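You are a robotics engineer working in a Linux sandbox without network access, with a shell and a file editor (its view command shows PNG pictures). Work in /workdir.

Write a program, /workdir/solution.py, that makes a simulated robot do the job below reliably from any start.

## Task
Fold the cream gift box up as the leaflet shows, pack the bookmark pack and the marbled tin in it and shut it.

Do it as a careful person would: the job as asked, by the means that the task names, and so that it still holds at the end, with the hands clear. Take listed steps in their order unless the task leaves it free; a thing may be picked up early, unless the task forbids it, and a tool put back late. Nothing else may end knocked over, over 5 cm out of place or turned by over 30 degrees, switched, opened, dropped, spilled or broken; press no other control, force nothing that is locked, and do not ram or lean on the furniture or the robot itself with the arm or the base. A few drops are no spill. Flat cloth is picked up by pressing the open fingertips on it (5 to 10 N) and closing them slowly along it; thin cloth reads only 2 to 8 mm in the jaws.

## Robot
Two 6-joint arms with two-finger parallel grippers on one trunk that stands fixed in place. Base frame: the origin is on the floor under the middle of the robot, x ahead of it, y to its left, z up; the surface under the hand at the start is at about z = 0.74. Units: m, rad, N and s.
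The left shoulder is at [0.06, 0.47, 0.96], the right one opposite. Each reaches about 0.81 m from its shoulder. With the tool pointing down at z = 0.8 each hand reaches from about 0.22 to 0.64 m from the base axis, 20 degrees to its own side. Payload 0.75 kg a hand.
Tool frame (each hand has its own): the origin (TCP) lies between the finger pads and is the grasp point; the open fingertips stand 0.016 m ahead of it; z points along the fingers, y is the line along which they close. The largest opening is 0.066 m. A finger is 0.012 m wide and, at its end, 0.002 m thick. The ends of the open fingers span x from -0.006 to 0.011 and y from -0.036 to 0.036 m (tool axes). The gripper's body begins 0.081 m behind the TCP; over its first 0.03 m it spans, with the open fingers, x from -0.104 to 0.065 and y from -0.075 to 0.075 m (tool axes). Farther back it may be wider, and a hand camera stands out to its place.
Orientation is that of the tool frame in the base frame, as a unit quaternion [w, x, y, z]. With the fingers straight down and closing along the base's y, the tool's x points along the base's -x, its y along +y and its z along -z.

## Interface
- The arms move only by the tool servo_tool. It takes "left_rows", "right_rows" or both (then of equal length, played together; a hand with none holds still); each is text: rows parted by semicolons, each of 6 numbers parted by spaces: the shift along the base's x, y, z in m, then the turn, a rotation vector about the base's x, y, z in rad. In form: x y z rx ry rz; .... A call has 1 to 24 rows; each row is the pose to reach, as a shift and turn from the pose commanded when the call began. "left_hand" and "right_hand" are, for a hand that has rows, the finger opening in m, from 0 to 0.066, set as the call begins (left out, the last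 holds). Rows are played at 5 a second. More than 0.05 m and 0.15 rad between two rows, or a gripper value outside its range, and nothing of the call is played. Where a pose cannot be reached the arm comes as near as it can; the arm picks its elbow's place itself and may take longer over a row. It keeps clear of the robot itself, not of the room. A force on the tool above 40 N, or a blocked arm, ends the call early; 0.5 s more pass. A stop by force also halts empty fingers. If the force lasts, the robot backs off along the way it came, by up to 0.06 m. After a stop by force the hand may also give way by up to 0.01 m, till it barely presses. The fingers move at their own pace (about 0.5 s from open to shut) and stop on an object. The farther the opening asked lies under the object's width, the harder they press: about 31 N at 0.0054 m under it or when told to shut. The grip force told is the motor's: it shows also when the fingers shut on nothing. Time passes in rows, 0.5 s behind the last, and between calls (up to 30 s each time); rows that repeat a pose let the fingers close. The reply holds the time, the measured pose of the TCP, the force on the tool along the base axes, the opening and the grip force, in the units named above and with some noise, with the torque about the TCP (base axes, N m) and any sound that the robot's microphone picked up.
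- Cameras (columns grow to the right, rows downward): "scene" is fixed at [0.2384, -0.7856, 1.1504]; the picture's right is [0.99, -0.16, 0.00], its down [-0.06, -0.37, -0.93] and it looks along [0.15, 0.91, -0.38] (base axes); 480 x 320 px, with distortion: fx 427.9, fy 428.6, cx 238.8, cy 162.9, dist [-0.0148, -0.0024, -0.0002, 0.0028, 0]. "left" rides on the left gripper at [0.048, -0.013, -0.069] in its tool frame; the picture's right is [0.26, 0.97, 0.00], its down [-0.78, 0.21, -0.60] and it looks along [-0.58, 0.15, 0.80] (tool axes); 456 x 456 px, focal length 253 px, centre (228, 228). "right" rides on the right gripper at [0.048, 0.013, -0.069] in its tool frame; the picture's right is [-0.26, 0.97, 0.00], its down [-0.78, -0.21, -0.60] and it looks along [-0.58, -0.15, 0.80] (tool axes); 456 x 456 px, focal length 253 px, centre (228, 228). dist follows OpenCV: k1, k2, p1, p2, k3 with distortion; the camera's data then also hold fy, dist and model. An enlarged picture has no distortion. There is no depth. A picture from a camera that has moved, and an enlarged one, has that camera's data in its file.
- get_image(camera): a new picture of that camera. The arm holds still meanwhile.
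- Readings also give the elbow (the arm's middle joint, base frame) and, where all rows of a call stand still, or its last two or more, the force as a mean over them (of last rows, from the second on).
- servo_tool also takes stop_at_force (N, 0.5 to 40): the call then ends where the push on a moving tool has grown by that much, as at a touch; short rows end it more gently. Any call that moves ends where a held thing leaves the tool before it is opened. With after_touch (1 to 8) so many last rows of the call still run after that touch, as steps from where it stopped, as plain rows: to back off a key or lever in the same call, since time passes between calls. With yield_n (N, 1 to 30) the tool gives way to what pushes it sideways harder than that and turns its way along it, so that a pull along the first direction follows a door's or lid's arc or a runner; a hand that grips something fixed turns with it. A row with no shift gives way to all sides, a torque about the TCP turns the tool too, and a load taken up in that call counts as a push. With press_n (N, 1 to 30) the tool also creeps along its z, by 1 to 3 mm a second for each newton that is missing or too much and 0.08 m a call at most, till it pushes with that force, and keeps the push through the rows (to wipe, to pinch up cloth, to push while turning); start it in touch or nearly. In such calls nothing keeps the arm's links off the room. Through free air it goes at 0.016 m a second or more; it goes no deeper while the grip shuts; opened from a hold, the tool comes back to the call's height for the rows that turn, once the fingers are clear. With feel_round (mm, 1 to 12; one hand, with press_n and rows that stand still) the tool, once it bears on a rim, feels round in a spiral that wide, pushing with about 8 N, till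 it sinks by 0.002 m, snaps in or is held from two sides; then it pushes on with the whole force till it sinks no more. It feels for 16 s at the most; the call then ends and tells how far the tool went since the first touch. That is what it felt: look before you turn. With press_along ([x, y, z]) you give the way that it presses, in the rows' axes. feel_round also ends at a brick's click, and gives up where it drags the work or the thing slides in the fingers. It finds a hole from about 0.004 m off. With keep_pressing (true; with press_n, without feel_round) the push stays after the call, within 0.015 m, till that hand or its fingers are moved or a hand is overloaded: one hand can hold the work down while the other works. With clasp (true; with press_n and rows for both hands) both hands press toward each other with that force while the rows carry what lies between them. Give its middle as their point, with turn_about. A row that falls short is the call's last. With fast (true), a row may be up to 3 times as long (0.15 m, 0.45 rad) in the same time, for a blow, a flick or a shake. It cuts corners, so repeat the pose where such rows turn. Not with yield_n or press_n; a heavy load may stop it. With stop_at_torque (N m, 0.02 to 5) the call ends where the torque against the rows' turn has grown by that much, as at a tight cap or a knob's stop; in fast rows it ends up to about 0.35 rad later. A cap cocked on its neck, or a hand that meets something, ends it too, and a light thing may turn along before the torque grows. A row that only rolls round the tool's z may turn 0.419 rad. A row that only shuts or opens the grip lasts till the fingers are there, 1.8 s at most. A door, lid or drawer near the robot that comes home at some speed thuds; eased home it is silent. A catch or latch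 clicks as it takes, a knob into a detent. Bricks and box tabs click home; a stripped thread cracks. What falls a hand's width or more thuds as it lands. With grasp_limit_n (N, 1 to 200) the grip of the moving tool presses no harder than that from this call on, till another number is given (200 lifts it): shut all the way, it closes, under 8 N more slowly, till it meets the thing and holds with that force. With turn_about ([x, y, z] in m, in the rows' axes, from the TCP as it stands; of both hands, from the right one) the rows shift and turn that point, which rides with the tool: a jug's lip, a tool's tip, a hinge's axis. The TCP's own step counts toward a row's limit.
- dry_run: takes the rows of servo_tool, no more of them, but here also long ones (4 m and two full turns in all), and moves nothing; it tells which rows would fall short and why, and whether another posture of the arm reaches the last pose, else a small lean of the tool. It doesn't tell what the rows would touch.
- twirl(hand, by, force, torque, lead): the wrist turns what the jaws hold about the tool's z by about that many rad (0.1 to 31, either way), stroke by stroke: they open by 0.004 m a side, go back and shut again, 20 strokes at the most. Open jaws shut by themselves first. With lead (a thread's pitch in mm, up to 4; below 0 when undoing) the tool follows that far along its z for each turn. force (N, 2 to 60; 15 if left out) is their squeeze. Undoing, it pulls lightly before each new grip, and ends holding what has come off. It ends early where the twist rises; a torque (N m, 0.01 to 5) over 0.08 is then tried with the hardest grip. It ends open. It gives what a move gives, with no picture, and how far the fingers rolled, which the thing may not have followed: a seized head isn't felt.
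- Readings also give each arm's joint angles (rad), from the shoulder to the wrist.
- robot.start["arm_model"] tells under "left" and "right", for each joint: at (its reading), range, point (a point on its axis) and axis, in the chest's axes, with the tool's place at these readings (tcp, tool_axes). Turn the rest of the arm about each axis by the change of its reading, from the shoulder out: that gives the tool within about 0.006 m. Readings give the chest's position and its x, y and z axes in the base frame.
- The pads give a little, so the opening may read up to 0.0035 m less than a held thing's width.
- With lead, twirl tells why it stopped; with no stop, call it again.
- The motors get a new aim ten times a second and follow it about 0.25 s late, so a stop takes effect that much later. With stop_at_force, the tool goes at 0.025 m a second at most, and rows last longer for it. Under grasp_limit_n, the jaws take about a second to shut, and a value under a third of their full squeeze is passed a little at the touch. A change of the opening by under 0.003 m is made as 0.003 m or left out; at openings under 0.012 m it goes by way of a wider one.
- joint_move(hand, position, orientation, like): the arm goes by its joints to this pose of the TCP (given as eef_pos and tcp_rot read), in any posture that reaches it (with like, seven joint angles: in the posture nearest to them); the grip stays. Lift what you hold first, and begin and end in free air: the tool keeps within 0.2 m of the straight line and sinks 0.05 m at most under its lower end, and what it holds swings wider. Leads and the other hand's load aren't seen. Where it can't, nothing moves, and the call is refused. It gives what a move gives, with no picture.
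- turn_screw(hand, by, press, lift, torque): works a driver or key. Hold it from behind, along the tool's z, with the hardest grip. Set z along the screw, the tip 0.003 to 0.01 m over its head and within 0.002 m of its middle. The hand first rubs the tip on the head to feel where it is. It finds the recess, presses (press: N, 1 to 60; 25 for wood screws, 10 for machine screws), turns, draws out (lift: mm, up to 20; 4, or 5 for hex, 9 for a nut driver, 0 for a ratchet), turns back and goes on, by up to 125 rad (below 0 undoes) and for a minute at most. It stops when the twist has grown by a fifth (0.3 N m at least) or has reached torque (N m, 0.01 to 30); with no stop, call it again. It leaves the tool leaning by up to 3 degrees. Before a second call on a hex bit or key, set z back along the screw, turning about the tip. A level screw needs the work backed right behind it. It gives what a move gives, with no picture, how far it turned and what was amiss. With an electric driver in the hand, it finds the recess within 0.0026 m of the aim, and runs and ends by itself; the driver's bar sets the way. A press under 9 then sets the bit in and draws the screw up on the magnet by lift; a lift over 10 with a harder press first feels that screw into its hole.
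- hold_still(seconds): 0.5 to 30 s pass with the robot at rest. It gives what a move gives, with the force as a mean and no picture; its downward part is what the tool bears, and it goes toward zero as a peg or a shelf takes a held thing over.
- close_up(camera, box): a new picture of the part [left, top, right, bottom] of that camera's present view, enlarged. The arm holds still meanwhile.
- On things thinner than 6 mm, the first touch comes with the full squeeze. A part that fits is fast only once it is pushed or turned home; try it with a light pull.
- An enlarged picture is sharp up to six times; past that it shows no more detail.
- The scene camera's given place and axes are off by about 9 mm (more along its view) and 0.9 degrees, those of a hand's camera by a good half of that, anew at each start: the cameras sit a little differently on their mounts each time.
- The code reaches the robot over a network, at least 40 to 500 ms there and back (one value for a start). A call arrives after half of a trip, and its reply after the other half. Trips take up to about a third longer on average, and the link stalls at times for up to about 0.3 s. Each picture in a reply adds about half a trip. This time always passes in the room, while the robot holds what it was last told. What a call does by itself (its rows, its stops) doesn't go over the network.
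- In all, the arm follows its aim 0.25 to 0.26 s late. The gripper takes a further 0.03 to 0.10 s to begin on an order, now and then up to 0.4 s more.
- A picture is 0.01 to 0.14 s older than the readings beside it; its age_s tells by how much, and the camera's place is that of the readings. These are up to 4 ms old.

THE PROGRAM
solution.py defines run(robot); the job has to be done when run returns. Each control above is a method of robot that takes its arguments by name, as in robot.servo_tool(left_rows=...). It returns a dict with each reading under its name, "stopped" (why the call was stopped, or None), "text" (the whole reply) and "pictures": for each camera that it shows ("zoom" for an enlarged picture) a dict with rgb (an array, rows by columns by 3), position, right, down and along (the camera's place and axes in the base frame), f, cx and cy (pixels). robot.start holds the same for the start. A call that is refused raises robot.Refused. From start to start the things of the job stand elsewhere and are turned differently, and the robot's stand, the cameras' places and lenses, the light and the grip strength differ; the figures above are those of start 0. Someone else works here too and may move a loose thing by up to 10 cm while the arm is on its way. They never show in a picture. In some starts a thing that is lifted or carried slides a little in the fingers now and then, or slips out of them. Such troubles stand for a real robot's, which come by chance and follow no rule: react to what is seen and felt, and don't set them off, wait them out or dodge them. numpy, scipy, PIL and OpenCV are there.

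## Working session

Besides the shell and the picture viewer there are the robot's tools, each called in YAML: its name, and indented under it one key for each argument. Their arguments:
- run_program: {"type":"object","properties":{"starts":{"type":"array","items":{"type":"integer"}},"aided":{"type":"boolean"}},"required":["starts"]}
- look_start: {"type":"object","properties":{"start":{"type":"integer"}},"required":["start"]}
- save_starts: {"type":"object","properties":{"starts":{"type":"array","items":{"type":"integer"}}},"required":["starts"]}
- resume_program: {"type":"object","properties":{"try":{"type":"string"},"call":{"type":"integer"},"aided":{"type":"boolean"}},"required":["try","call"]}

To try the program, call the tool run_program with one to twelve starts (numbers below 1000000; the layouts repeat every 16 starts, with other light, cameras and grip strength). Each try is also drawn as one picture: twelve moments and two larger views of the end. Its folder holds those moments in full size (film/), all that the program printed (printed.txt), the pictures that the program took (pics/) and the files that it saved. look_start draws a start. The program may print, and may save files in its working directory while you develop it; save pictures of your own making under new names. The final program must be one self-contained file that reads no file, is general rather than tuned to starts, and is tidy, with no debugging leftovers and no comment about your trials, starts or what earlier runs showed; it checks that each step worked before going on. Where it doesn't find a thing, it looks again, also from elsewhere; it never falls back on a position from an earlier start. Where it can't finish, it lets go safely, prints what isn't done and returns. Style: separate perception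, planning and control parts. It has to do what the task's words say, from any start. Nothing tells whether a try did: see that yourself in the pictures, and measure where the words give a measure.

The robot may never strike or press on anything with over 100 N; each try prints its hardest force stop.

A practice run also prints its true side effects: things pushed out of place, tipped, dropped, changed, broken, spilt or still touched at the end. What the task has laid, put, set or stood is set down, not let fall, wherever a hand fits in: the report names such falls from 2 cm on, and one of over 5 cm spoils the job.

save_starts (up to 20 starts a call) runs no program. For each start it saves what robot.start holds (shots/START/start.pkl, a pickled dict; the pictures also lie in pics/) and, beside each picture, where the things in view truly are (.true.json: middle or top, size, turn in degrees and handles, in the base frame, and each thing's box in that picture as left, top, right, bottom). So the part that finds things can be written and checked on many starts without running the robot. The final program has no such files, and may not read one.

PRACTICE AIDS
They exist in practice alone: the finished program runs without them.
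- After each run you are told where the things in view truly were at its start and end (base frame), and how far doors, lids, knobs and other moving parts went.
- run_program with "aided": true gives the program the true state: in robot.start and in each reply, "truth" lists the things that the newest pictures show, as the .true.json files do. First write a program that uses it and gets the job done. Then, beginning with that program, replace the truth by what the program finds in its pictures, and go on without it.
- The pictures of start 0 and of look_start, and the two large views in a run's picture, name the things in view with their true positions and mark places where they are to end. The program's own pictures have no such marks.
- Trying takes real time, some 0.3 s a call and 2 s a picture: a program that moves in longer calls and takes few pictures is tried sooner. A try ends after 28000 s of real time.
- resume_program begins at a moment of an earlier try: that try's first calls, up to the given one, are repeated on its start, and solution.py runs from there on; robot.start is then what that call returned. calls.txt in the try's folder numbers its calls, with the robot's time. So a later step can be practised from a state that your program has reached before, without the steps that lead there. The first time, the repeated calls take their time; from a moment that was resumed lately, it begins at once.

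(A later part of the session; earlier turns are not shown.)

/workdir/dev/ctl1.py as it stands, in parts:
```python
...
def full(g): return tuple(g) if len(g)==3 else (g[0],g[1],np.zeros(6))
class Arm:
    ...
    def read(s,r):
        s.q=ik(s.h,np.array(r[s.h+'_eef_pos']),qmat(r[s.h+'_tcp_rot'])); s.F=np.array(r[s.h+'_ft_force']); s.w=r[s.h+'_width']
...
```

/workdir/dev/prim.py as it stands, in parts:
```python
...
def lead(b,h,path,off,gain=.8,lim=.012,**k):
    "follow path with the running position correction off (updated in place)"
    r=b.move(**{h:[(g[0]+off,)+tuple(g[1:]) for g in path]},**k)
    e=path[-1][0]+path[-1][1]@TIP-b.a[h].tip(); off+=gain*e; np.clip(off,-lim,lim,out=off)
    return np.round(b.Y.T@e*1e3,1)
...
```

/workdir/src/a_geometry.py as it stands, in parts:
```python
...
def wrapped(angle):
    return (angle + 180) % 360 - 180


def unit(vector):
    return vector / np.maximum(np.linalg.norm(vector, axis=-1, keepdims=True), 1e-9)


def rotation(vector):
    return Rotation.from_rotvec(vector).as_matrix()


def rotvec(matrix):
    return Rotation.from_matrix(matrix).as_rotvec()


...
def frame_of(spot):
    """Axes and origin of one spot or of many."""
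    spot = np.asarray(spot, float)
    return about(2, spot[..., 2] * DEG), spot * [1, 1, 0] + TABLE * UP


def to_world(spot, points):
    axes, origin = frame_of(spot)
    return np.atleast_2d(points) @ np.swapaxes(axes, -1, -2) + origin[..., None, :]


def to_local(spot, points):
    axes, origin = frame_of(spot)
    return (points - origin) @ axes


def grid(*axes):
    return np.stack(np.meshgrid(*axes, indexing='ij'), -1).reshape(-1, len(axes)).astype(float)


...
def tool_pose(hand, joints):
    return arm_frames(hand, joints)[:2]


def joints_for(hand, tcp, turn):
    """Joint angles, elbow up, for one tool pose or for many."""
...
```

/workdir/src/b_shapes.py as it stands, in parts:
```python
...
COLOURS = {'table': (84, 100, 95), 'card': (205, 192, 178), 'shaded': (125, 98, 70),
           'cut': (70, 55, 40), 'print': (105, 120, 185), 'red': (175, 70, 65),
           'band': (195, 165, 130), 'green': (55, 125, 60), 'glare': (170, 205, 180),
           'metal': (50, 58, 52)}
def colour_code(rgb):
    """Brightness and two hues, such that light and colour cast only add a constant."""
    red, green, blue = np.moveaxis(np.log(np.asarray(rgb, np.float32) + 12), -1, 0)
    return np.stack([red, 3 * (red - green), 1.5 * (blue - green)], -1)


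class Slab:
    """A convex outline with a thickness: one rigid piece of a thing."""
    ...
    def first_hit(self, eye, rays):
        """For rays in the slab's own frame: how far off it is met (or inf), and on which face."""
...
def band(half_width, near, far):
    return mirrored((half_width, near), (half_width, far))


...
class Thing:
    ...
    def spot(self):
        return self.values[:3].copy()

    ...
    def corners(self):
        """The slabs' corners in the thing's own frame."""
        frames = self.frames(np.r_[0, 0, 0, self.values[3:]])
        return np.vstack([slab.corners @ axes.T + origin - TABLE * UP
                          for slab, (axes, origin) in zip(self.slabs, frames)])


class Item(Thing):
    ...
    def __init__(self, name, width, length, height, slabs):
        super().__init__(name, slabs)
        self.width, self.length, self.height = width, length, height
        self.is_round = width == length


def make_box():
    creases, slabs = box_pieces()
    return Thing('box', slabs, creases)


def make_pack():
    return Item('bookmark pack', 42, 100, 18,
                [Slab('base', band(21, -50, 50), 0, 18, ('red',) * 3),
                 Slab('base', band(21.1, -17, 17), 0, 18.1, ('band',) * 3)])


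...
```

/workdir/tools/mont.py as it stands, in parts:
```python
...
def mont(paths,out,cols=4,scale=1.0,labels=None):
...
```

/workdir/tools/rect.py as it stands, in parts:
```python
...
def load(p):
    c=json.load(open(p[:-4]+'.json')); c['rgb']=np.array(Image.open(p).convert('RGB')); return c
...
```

View /workdir/tmp/m.png

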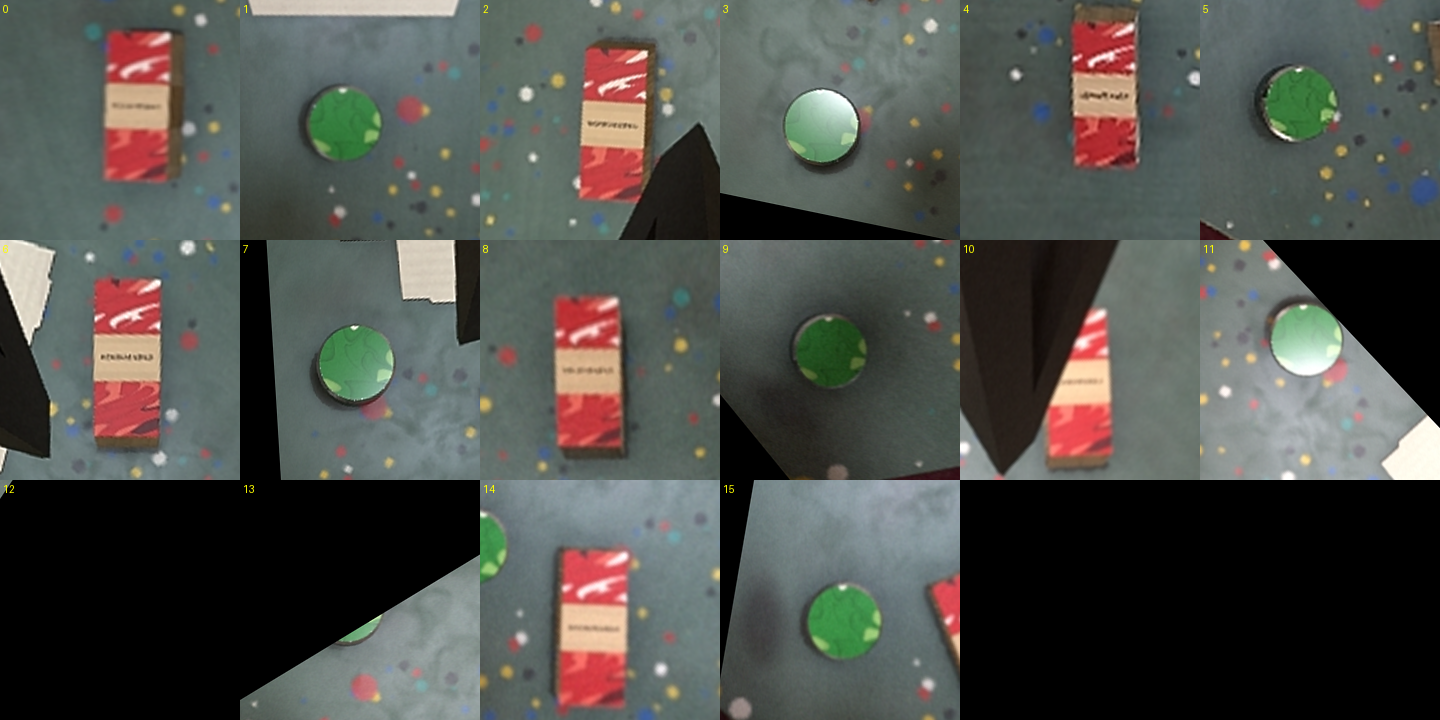

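```bash
cd /workdir && python3 - <<'EOF'
s=open('src/b_shapes.py').read()
s=s.replace("""[Slab('base', band(21, -50, 50), 0, 18, ('red',) * 3),
                 Slab('base', band(21.1, -17, 17), 0, 18.1, ('band',) * 3)])""","""[Slab('base', band(21, -50, 50), 0, 18, ('red', 'shaded', 'shaded')),
                 Slab('base', band(21, -15, 15), 18, 18.1, ('band',) * 3)])""").replace("'red': (175, 70, 65)","'red': (190, 75, 75)")
open('src/b_shapes.py','w').write(s)
EOF
cat > src/c_perception.py <<'EOF'
# ======================================================================================
# Perception
# ======================================================================================

TABLE_CODE, SHADED_CODE = colour_code([COLOURS['table'], COLOURS['shaded']])

# The corners of one finger, in the tool frame, with y counted from its inner face.
FINGER = np.array([(x, y, z) for z, x_range, thickness in ((17, (-4, 9), 3), (-20, (-18, 23), 18),
                                                           (-50, (-30, 35), 30))
                   for x in x_range for y in (-1, thickness)], float)


class Camera:
    """A pinhole. The columns of `axes` are the picture's right, its down and the line of sight."""

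    def __init__(self, position, axes, focal=250., centre=(0., 0.)):
        self.position, self.axes, self.focal, self.centre = position, axes, focal, np.array(centre)

    def project(self, points):
        seen = (points - self.position) @ self.axes
        depth = np.where(seen[..., 2:] > 5, seen[..., 2:], np.nan)
        return self.centre + self.focal * seen[..., :2] / depth

    def rays(self, pixels):
        return unit(np.c_[(pixels - self.centre) / self.focal, np.ones(len(pixels))]) @ self.axes.T

    def moved(self, twist):
        return Camera(self.position + twist[:3], rotation(twist[3:]) @ self.axes, self.focal, self.centre)


def stated_camera(picture):
    """The camera of a picture, placed as the robot reads it."""
    left, _, right = np.linalg.svd(np.array([picture['right'], picture['down'], picture['along']]).T)
    return Camera(1000 * np.array(picture['position']), left @ right, picture['f'],
                  (picture['cx'] - .5, picture['cy'] - .5))


class View:
    """A picture, its camera, and which of its pixels the robot itself hides."""

    def __init__(self, picture, camera):
        self.camera = camera
        self.code = colour_code(picture['rgb'])
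        self.hidden = np.zeros(self.code.shape[:2], np.uint8)
        self.blurred = {}

    def hide_fingers(self, tcp, turn, opening):
        for sign in (1, -1):
            pixels = self.camera.project((FINGER + [0, opening / 2, 0]) * [1, sign, 1] @ turn.T + tcp)
            pixels = pixels[np.isfinite(pixels[:, 0])].astype(np.int32)
            cv2.fillConvexPoly(self.hidden, cv2.convexHull(pixels), 1)

    def hide_balls(self, centres, radii):
        depths = (centres - self.camera.position) @ self.camera.axes[:, 2]
        for pixel, radius, depth in zip(self.camera.project(centres), radii, depths):
            if depth > radius:
                cv2.circle(self.hidden, tuple(int(v) for v in pixel), int(self.camera.focal * radius / depth), 1, -1)

    def colours(self, pixels, blur):
        """Colour codes at a two-dimensional array of pixels; NaN where nothing is seen."""
        blur = round(2 * blur) / 2 + .2
        if blur not in self.blurred:
            self.blurred[blur] = cv2.GaussianBlur(self.code, (0, 0), blur)
            self.blurred[blur][cv2.dilate(self.hidden, np.ones((int(2 * blur) + 3,) * 2)) > 0] = np.nan
        pixels = np.clip(np.nan_to_num(pixels, nan=-9), -9, 9999).astype(np.float32)
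        return cv2.remap(self.blurred[blur], pixels, None, cv2.INTER_LINEAR, borderValue=(np.nan,) * 3)


def render(pieces, eye, rays):
    """How far each ray gets among the (slab, frame) pieces, and the colour code that it meets."""
    depths, codes = np.full(len(rays), np.inf), np.tile(TABLE_CODE, (len(rays), 1))
    for slab, (axes, origin) in pieces:
        depth, face = slab.first_hit((eye - origin) @ axes, rays @ axes)
        nearer = depth < depths
        shade = slab.is_card * np.clip(1 - 1.2 * slab.normals @ axes[2], 0, 1)
        palette = slab.codes + shade[:, None] * (SHADED_CODE - slab.codes)
        depths[nearer], codes[nearer] = depth[nearer], palette[face[nearer]]
    return depths, codes


class Edges:
    """The points on a thing's edges at which a camera should see a change of colour, `reach`
    pixels to either side."""

    def __init__(self, thing, values, camera, reach, others=()):
        frames = thing.frames(values)
        pieces = list(zip(thing.slabs, frames))
        pieces += [piece for other in others for piece in zip(other.slabs, other.frames())]
        self.thing, self.chosen = thing, slice(None)
        points = self.points_at(values)
        tangents = np.vstack([slab.tangents @ axes.T for slab, (axes, _) in zip(thing.slabs, frames)])
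        pixels = camera.project(points)
        runs = np.nan_to_num(camera.project(points + tangents) - pixels)
        pixels, normals = np.nan_to_num(pixels), unit(runs[:, ::-1] * [1, -1])
        probes = np.vstack([pixels, pixels - reach * normals, pixels + reach * normals])
        depths, codes = render(pieces, camera.position, camera.rays(probes))
        distances = np.linalg.norm(points - camera.position, axis=1)
        contrast = np.subtract(*np.split(codes, 3)[1:])
        strength = np.linalg.norm(contrast, axis=1)
        foreshortening = np.linalg.norm(runs, axis=1) * distances / camera.focal
        self.chosen = (depths[:len(points)] > distances - 1.5) & (strength > .25) & (foreshortening > .3)
        parts = np.concatenate([[slab.part] * len(slab.points) for slab in thing.slabs])
        self.points, self.pixels, self.normals, self.parts, self.strength, self.contrast = (
            array[self.chosen] for array in (points, pixels, normals, parts, strength, unit(contrast)))

    def points_at(self, values):
        return np.vstack([slab.points @ axes.T + origin for slab, (axes, origin)
                          in zip(self.thing.slabs, self.thing.frames(values))])[self.chosen]

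    def responses(self, view, offsets, reach):
        """How much of the expected change of colour shows at each offset across each edge."""
        if not len(self.points):
            return np.zeros((0, len(offsets)))
        side = lambda shift: view.colours(
            self.pixels[:, None] + (offsets + shift)[:, None] * self.normals[:, None], reach * .4)
        change = np.einsum('nok,nk->no', side(-reach) - side(reach), self.contrast)
        return change / self.strength[:, None]


def evidence(responses):
    """Edges that show count for a guess, edges that are missing count against it."""
    return np.nansum(np.clip(responses, -.3, .8) - .2, -1)


def search_spot(thing, values, views, span, turn_span, step, others=()):
    """The spot within `span` and `turn_span` of the given one that the pictures bear out best."""
    middle = to_world(values[:3], [0, 0, 0])[0]
    eye = views[0].camera.position if span < 150 else middle + 600 * UP
    sight = unit(middle - eye)
    right = unit(np.cross(sight, [0, 1, 0]))
    virtual = Camera(eye, np.stack([right, np.cross(sight, right), sight], 1), np.linalg.norm(middle - eye))
    edges = Edges(thing, values, virtual, .8 * step, others)
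    sparse = slice(None, None, max(1, len(edges.points) // (120 if span > 50 else 400)))
    probes = []
    for sign in (-1, 1):
        rays = virtual.rays(edges.pixels + sign * .8 * step * edges.normals)
        probes.append(to_local(values[:3], eye + rays * (edges.points[:, 2:] - eye[2]) / rays[:, 2:])[sparse])
    expected = (edges.contrast / edges.strength[:, None])[sparse]
    turn_step = step / DEG / np.linalg.norm(thing.corners(), axis=1).max()
    steps = lambda limit, size: size * np.arange(-np.ceil(limit / size), np.ceil(limit / size) + 1)
    spots = values[:3] + grid(steps(span, step), steps(span, step), steps(turn_span, turn_step))
    scores = np.zeros(len(spots))
    for start in range(0, len(spots), 4000):
        chunk = slice(start, start + 4000)
        sides = [to_world(spots[chunk], side) for side in probes]
        for view in views:
            blur = .35 * step * view.camera.focal / np.linalg.norm(middle - view.camera.position)
            first, second = (view.colours(view.camera.project(side), blur) for side in sides)
            scores[chunk] += evidence(np.einsum('snk,nk->sn', first - second, expected))
    return spots[scores.argmax()]


def search_angle(thing, values, crease, view, others):
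    """The angle of one crease, within its doubt, that the picture bears out best."""
    k = thing.index[crease]
    angles = thing.values[k] + np.arange(-2.5 * thing.doubts[k], 2.5 * thing.doubts[k] + 1, 2.5)
    scores = []
    for angle in angles[angles > -3]:
        edges = Edges(thing, np.r_[values[:k], angle, values[k + 1:]], view.camera, 2, others)
        best = np.max(edges.responses(view, np.arange(-2., 2.5), 2), 1)
        scores.append(evidence(best - .15) - .5 * ((angle - thing.values[k]) / thing.doubts[k]) ** 2)
    return angles[angles > -3][np.argmax(scores)]


Fit = namedtuple('Fit', 'values doubts camera camera_covariance seen matched')


def refine(thing, values, view, camera_doubts, radii, others=()):
    """Draws the thing's edges onto those of the picture, by moving the thing and the camera as
    far as their doubts allow. `radii` tells how many pixels off to look, round by round."""
    count = len(values)
    prior = np.r_[thing.values, np.zeros(6)]
    firmness = np.r_[thing.doubts, camera_doubts] ** -2.
    state = np.r_[values, np.zeros(6)]
    for radius in radii:
        camera = view.camera.moved(state[count:])
        reach = max(1.5, radius / 3)
        edges = Edges(thing, state[:count], camera, reach, others)
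        offsets = np.arange(-radius - .5, radius + .6, .5)
        responses = edges.responses(view, offsets, reach)
        seen = np.isfinite(responses[:, abs(offsets) <= 2.5]).all(1)
        responses = np.nan_to_num(responses)
        peaks = 1 + np.argmax((responses * np.exp(-.5 * (offsets / radius) ** 2))[:, 1:-1], 1)
        before, peak, after = (responses[np.arange(len(peaks)), peaks + k] for k in (-1, 0, 1))
        found = offsets[peaks] + .25 * np.clip((after - before) / np.maximum(2 * peak - before - after, 1e-3), -1, 1)
        trust = seen * np.clip(2.5 * peak - .3, 0, 1) * np.minimum(edges.strength, 1)
        across = lambda shift: np.sum((camera.project(edges.points + shift) - edges.pixels) * edges.normals, 1)
        gradient = np.nan_to_num(np.stack([across(axis) for axis in np.eye(3)], 1))
        motions = [edges.points_at(state[:count] + change) - edges.points for change in .1 * np.eye(count)]
        jacobian = np.c_[np.einsum('pnk,nk->np', 10 * np.array(motions), gradient), -gradient,
                         -np.cross(edges.points - camera.position, gradient)]
        change, scale = np.zeros(count + 6), max(.8, radius / 3)
        for _ in range(6):
            misfit = found - jacobian @ change
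            weights = trust / (1 + (misfit / scale) ** 2) ** 2 / (2 * scale) ** 2
            covariance = np.linalg.inv(jacobian.T @ (jacobian * weights[:, None]) + np.diag(firmness))
            change = covariance @ (jacobian.T @ (weights * found) + firmness * (prior - state))
        state += change
    matched = seen & (peak > .25) & (abs(misfit) < 1.3)
    return Fit(state[:count], np.sqrt(np.diag(covariance))[:count], view.camera.moved(state[count:]),
               covariance[count:, count:], edges.parts[seen], edges.parts[matched])


def quality(fit):
    """The share of the edges in view that were found where the fit puts them."""
    return len(fit.matched) / (len(fit.seen) + 8)


CALIBRATED = np.array([.3, .3, 1., .002, .002, .001])
UNCALIBRATED = np.array([15., 15., 15., .08, .08, .08])


def locate(thing, view, span, others=()):
    """Fits a thing that lies within `span` of its last spot to a calibrated picture."""
    values = thing.values.copy()
    turns = 0 if getattr(thing, 'is_round', False) else 1
    turn_span = min(span * (.3 if thing.creases else 1), 90)
    if span > 25:
        values[:3] = search_spot(thing, values, [view], span, turns * turn_span, 10, others)
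        span, turn_span = 10, 4 if thing.creases else 12
    values[:3] = search_spot(thing, values, [view], span, turns * turn_span, 3, others)
    for crease, k in thing.index.items():
        if thing.doubts[k] > 2.5:
            values[k] = search_angle(thing, values, crease, view, others)
    return refine(thing, values, view, CALIBRATED, (5, 3, 2, 2), others)


class HandEye:
    """Where a hand and its camera truly are: constant offsets of the joints and of the camera
    on its mount, learnt from pictures of the flat blank."""

    SPREAD = np.r_[.02, .02, .02, .04, .04, .07, 4., 4., 4., .01, .01, .01]
    NOISE = np.diag([.6, .6, .6, .002, .002, .002]) ** 2

    def __init__(self, hand, tcp, turn, camera):
        self.hand, self.offsets = hand, np.zeros(12)
        self.mount = (camera.position - tcp) @ turn, turn.T @ camera.axes

    def joints_of(self, stated):
        turn = stated.axes @ self.mount[1].T
        return joints_for(self.hand, stated.position - turn @ self.mount[0], turn)

    def tool(self, joints):
        return tool_pose(self.hand, joints + self.offsets[:6])

    def camera(self, joints, offsets=None):
        offsets = self.offsets if offsets is None else offsets
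        tcp, turn = tool_pose(self.hand, joints + offsets[:6])
        return tcp + turn @ (self.mount[0] + offsets[6:9]), turn @ rotation(offsets[9:]) @ self.mount[1]


class Calibration:
    """Finds both hands' offsets, and the spots at which the blank lay, from all its sightings."""

    def __init__(self, eyes):
        self.eyes, self.spots, self.sightings = eyes, [], []

    def count(self, hand):
        return sum(sighting[0] == hand for sighting in self.sightings)

    def add(self, hand, joints, fit):
        """Takes in where the camera was found to be, from the blank at its latest spot."""
        axes, origin = frame_of(fit.values[:3])
        whitening = np.linalg.inv(np.linalg.cholesky(fit.camera_covariance + HandEye.NOISE))
        self.sightings.append((hand, joints, len(self.spots) - 1, whitening,
                               (fit.camera.position - origin) @ axes, axes.T @ fit.camera.axes))
        start = np.concatenate([self.eyes[hand].offsets for hand in HANDS] + self.spots)
        solution = least_squares(self._misfits, start, args=(start[24:],), x_scale='jac', loss='soft_l1', f_scale=2).x
        self.eyes['left'].offsets, self.eyes['right'].offsets = solution[:12], solution[12:24]
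        self.spots = list(solution[24:].reshape(-1, 3))

    def _misfits(self, state, spots):
        misfits = [state[:24] / np.tile(HandEye.SPREAD, 2), (state[24:] - spots) / 100]
        for hand, joints, k, whitening, position, axes in self.sightings:
            offsets = state[:12] if hand == 'left' else state[12:24]
            due_position, due_axes = self.eyes[hand].camera(joints, offsets)
            turn, origin = frame_of(state[24 + 3 * k:27 + 3 * k])
            misfits.append(whitening @ np.r_[origin + turn @ position - due_position,
                                             rotvec(turn @ axes @ due_axes.T)])
        return np.concatenate(misfits)


EOF
cat > tmp/lib.py <<'EOF'
import sys,pickle,glob,time,json
for _f in sorted(glob.glob('/workdir/src/[a-z]_*.py')): exec(compile(open(_f).read(),_f,'exec'))
sys.path.insert(0,'/workdir/tools'); from mont import mont
np.set_printoptions(precision=2,suppress=True,linewidth=200)
def qmat(q): return Rotation.from_quat([q[1],q[2],q[3],q[0]]).as_matrix()
def draw(rgb,thing,values,camera,hidden=None,others=(),scale=1):
    im=(255*(rgb/255.)**.75).astype(np.uint8)
    if hidden is not None: im[hidden>0,2]=np.minimum(255,im[hidden>0,2].astype(int)+60)
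    im=cv2.resize(im,None,fx=scale,fy=scale,interpolation=cv2.INTER_CUBIC)
    e=Edges(thing,values,camera,1.5,others)
    for u in e.pixels: cv2.circle(im,tuple(np.clip((u+.5)*scale*4-2,-9999,9999).astype(int).tolist()),4,(255,0,0),-1,cv2.LINE_AA,2)
    return im
def truths(s):
    T={}
    for c in ('scene','left','right'):
        d=json.load(open(f'/workdir/shots/{s}/pics/000_{c}.true.json')); d=d if isinstance(d,list) else d['things']
        for t in d: T[t['name']]=t
    return T
EOF
cat > tmp/c2.py <<'EOF'
exec(open('tmp/lib.py').read())
ims=[]
for s in range(16):
    st=pickle.load(open(f'shots/{s}/start.pkl','rb')); V={}
    for c in ('left','right','scene'):
        V[c]=View(st['pictures'][c],stated_camera(st['pictures'][c]))
        if c!='scene': V[c].hide_fingers(1000*np.array(st[c+'_eef_pos']),qmat(st[c+'_tcp_rot']),1000*st[c+'_width'])
    t=truths(s)['cream gift box']; tr=np.r_[np.array(t['centre'][:2])*1e3,t['yaw']]
    box=make_box(); box.values[:3]=440,100,0; t0=time.time(); out=[]
    for use in (['left'],['left','right','scene']):
        sp=search_spot(box,box.values,[V[c] for c in use],270,180,18); d=sp-tr; d[2]=wrapped(d[2]); out.append(d)
    t1=time.time()
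    box.values[:3]=sp; box.values[:3]=search_spot(box,box.values,[V['left']],45,10,7); box.doubts[:]=.01
    f=refine(box,box.values,V['left'],UNCALIBRATED,(14,10,7,5,3,2,2))
    print(s,*out,'%.1f %.1f'%(t1-t0,time.time()-t1),'q %.2f'%quality(f),len(f.seen),np.sqrt(np.diag(f.camera_covariance))[:3],rotvec(f.camera.axes@V['left'].camera.axes.T)/DEG)
    ims.append(draw(st['pictures']['left']['rgb'],box,f.values,f.camera,V['left'].hidden))
mont(ims[:8],'tmp/m.png',4,0.85)
EOF
python3 tmp/c2.py
```

```text
0 [16.   -5.    2.05] [-2.   -5.   -1.57] 8.0 0.2 q 0.91 167 [2.39 2.17 1.39] [0.24 1.67 2.9 ]
1 [9.   3.   6.01] [9.   3.   2.38] 8.0 0.2 q 0.93 205 [2.08 1.9  0.96] [-0.28  1.07 -1.33]
2 [ 7.   -6.    4.51] [-11.    12.    -2.74] 8.2 0.3 q 0.88 264 [1.55 2.46 1.42] [ 1.04 -0.78  0.43]
3 [-12.    7.   -1.7] [-12.     7.     1.92] 7.5 0.2 q 0.90 266 [1.83 3.89 2.18] [-0.67 -2.29 -0.3 ]
4 [ 6.    2.   -2.99] [-12.   -16.    -2.99] 7.4 0.2 q 0.85 265 [2.05 2.81 1.75] [-0.72 -0.   -0.03]
5 [-28.  131.   92.1] [-10.    5.    1.5] 7.7 0.2 q 0.84 196 [2.63 3.39 1.56] [ 2.28 -2.74 -0.17]
6 [16.   14.    6.26] [-2.   -4.    2.63] 7.6 0.2 q 0.92 233 [1.46 1.82 1.07] [-0.38 -1.24 -0.85]
7 [-326.     89.     73.74] [34.   -1.   -2.37] 7.5 0.3 q 0.36 194 [6.99 7.05 6.74] [-0.87  0.17  0.25]
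8 [-22.   -16.     3.26] [-22.   -16.     3.26] 7.5 0.2 q 0.83 294 [2.28 2.4  1.33] [ 2.46 -0.96  1.43]
9 [ 8.   -2.   -5.12] [ 8.  -2.  -1.5] 7.4 0.3 q 0.86 248 [2.15 3.17 1.71] [-1.42  1.6  -0.01]
10 [-10.  -31.    2.7] [-10.  -13.    2.7] 7.7 0.3 q 0.91 257 [1.38 2.71 1.44] [ 2.02 -1.28  0.12]
11 [11.  14.   3.5] [ 29.   -22.    -3.74] 7.9 0.3 q 0.97 261 [1.59 2.16 1.08] [-0.23  0.01  0.57]
12 [17.   -1.    5.25] [ -1.   -19.     1.62] 8.1 0.2 q 0.95 209 [2.43 1.87 0.76] [0.29 2.21 0.62]
13 [  0.   -19.     5.38] [ 0.   -1.    1.76] 8.1 0.3 q 0.86 241 [2.3  2.56 2.52] [ 1.06  0.23 -0.89]
14 [-15.  21.  -3.] [  3.   -15.     0.62] 8.0 0.3 q 0.96 234 [1.82 1.76 0.84] [-1.52 -1.82  0.47]
15 [14.   -8.   -2.99] [14.   -8.   -2.99] 8.3 0.3 q 0.87 232 [3.46 2.81 1.43] [-0.15  1.38 -0.72]
```

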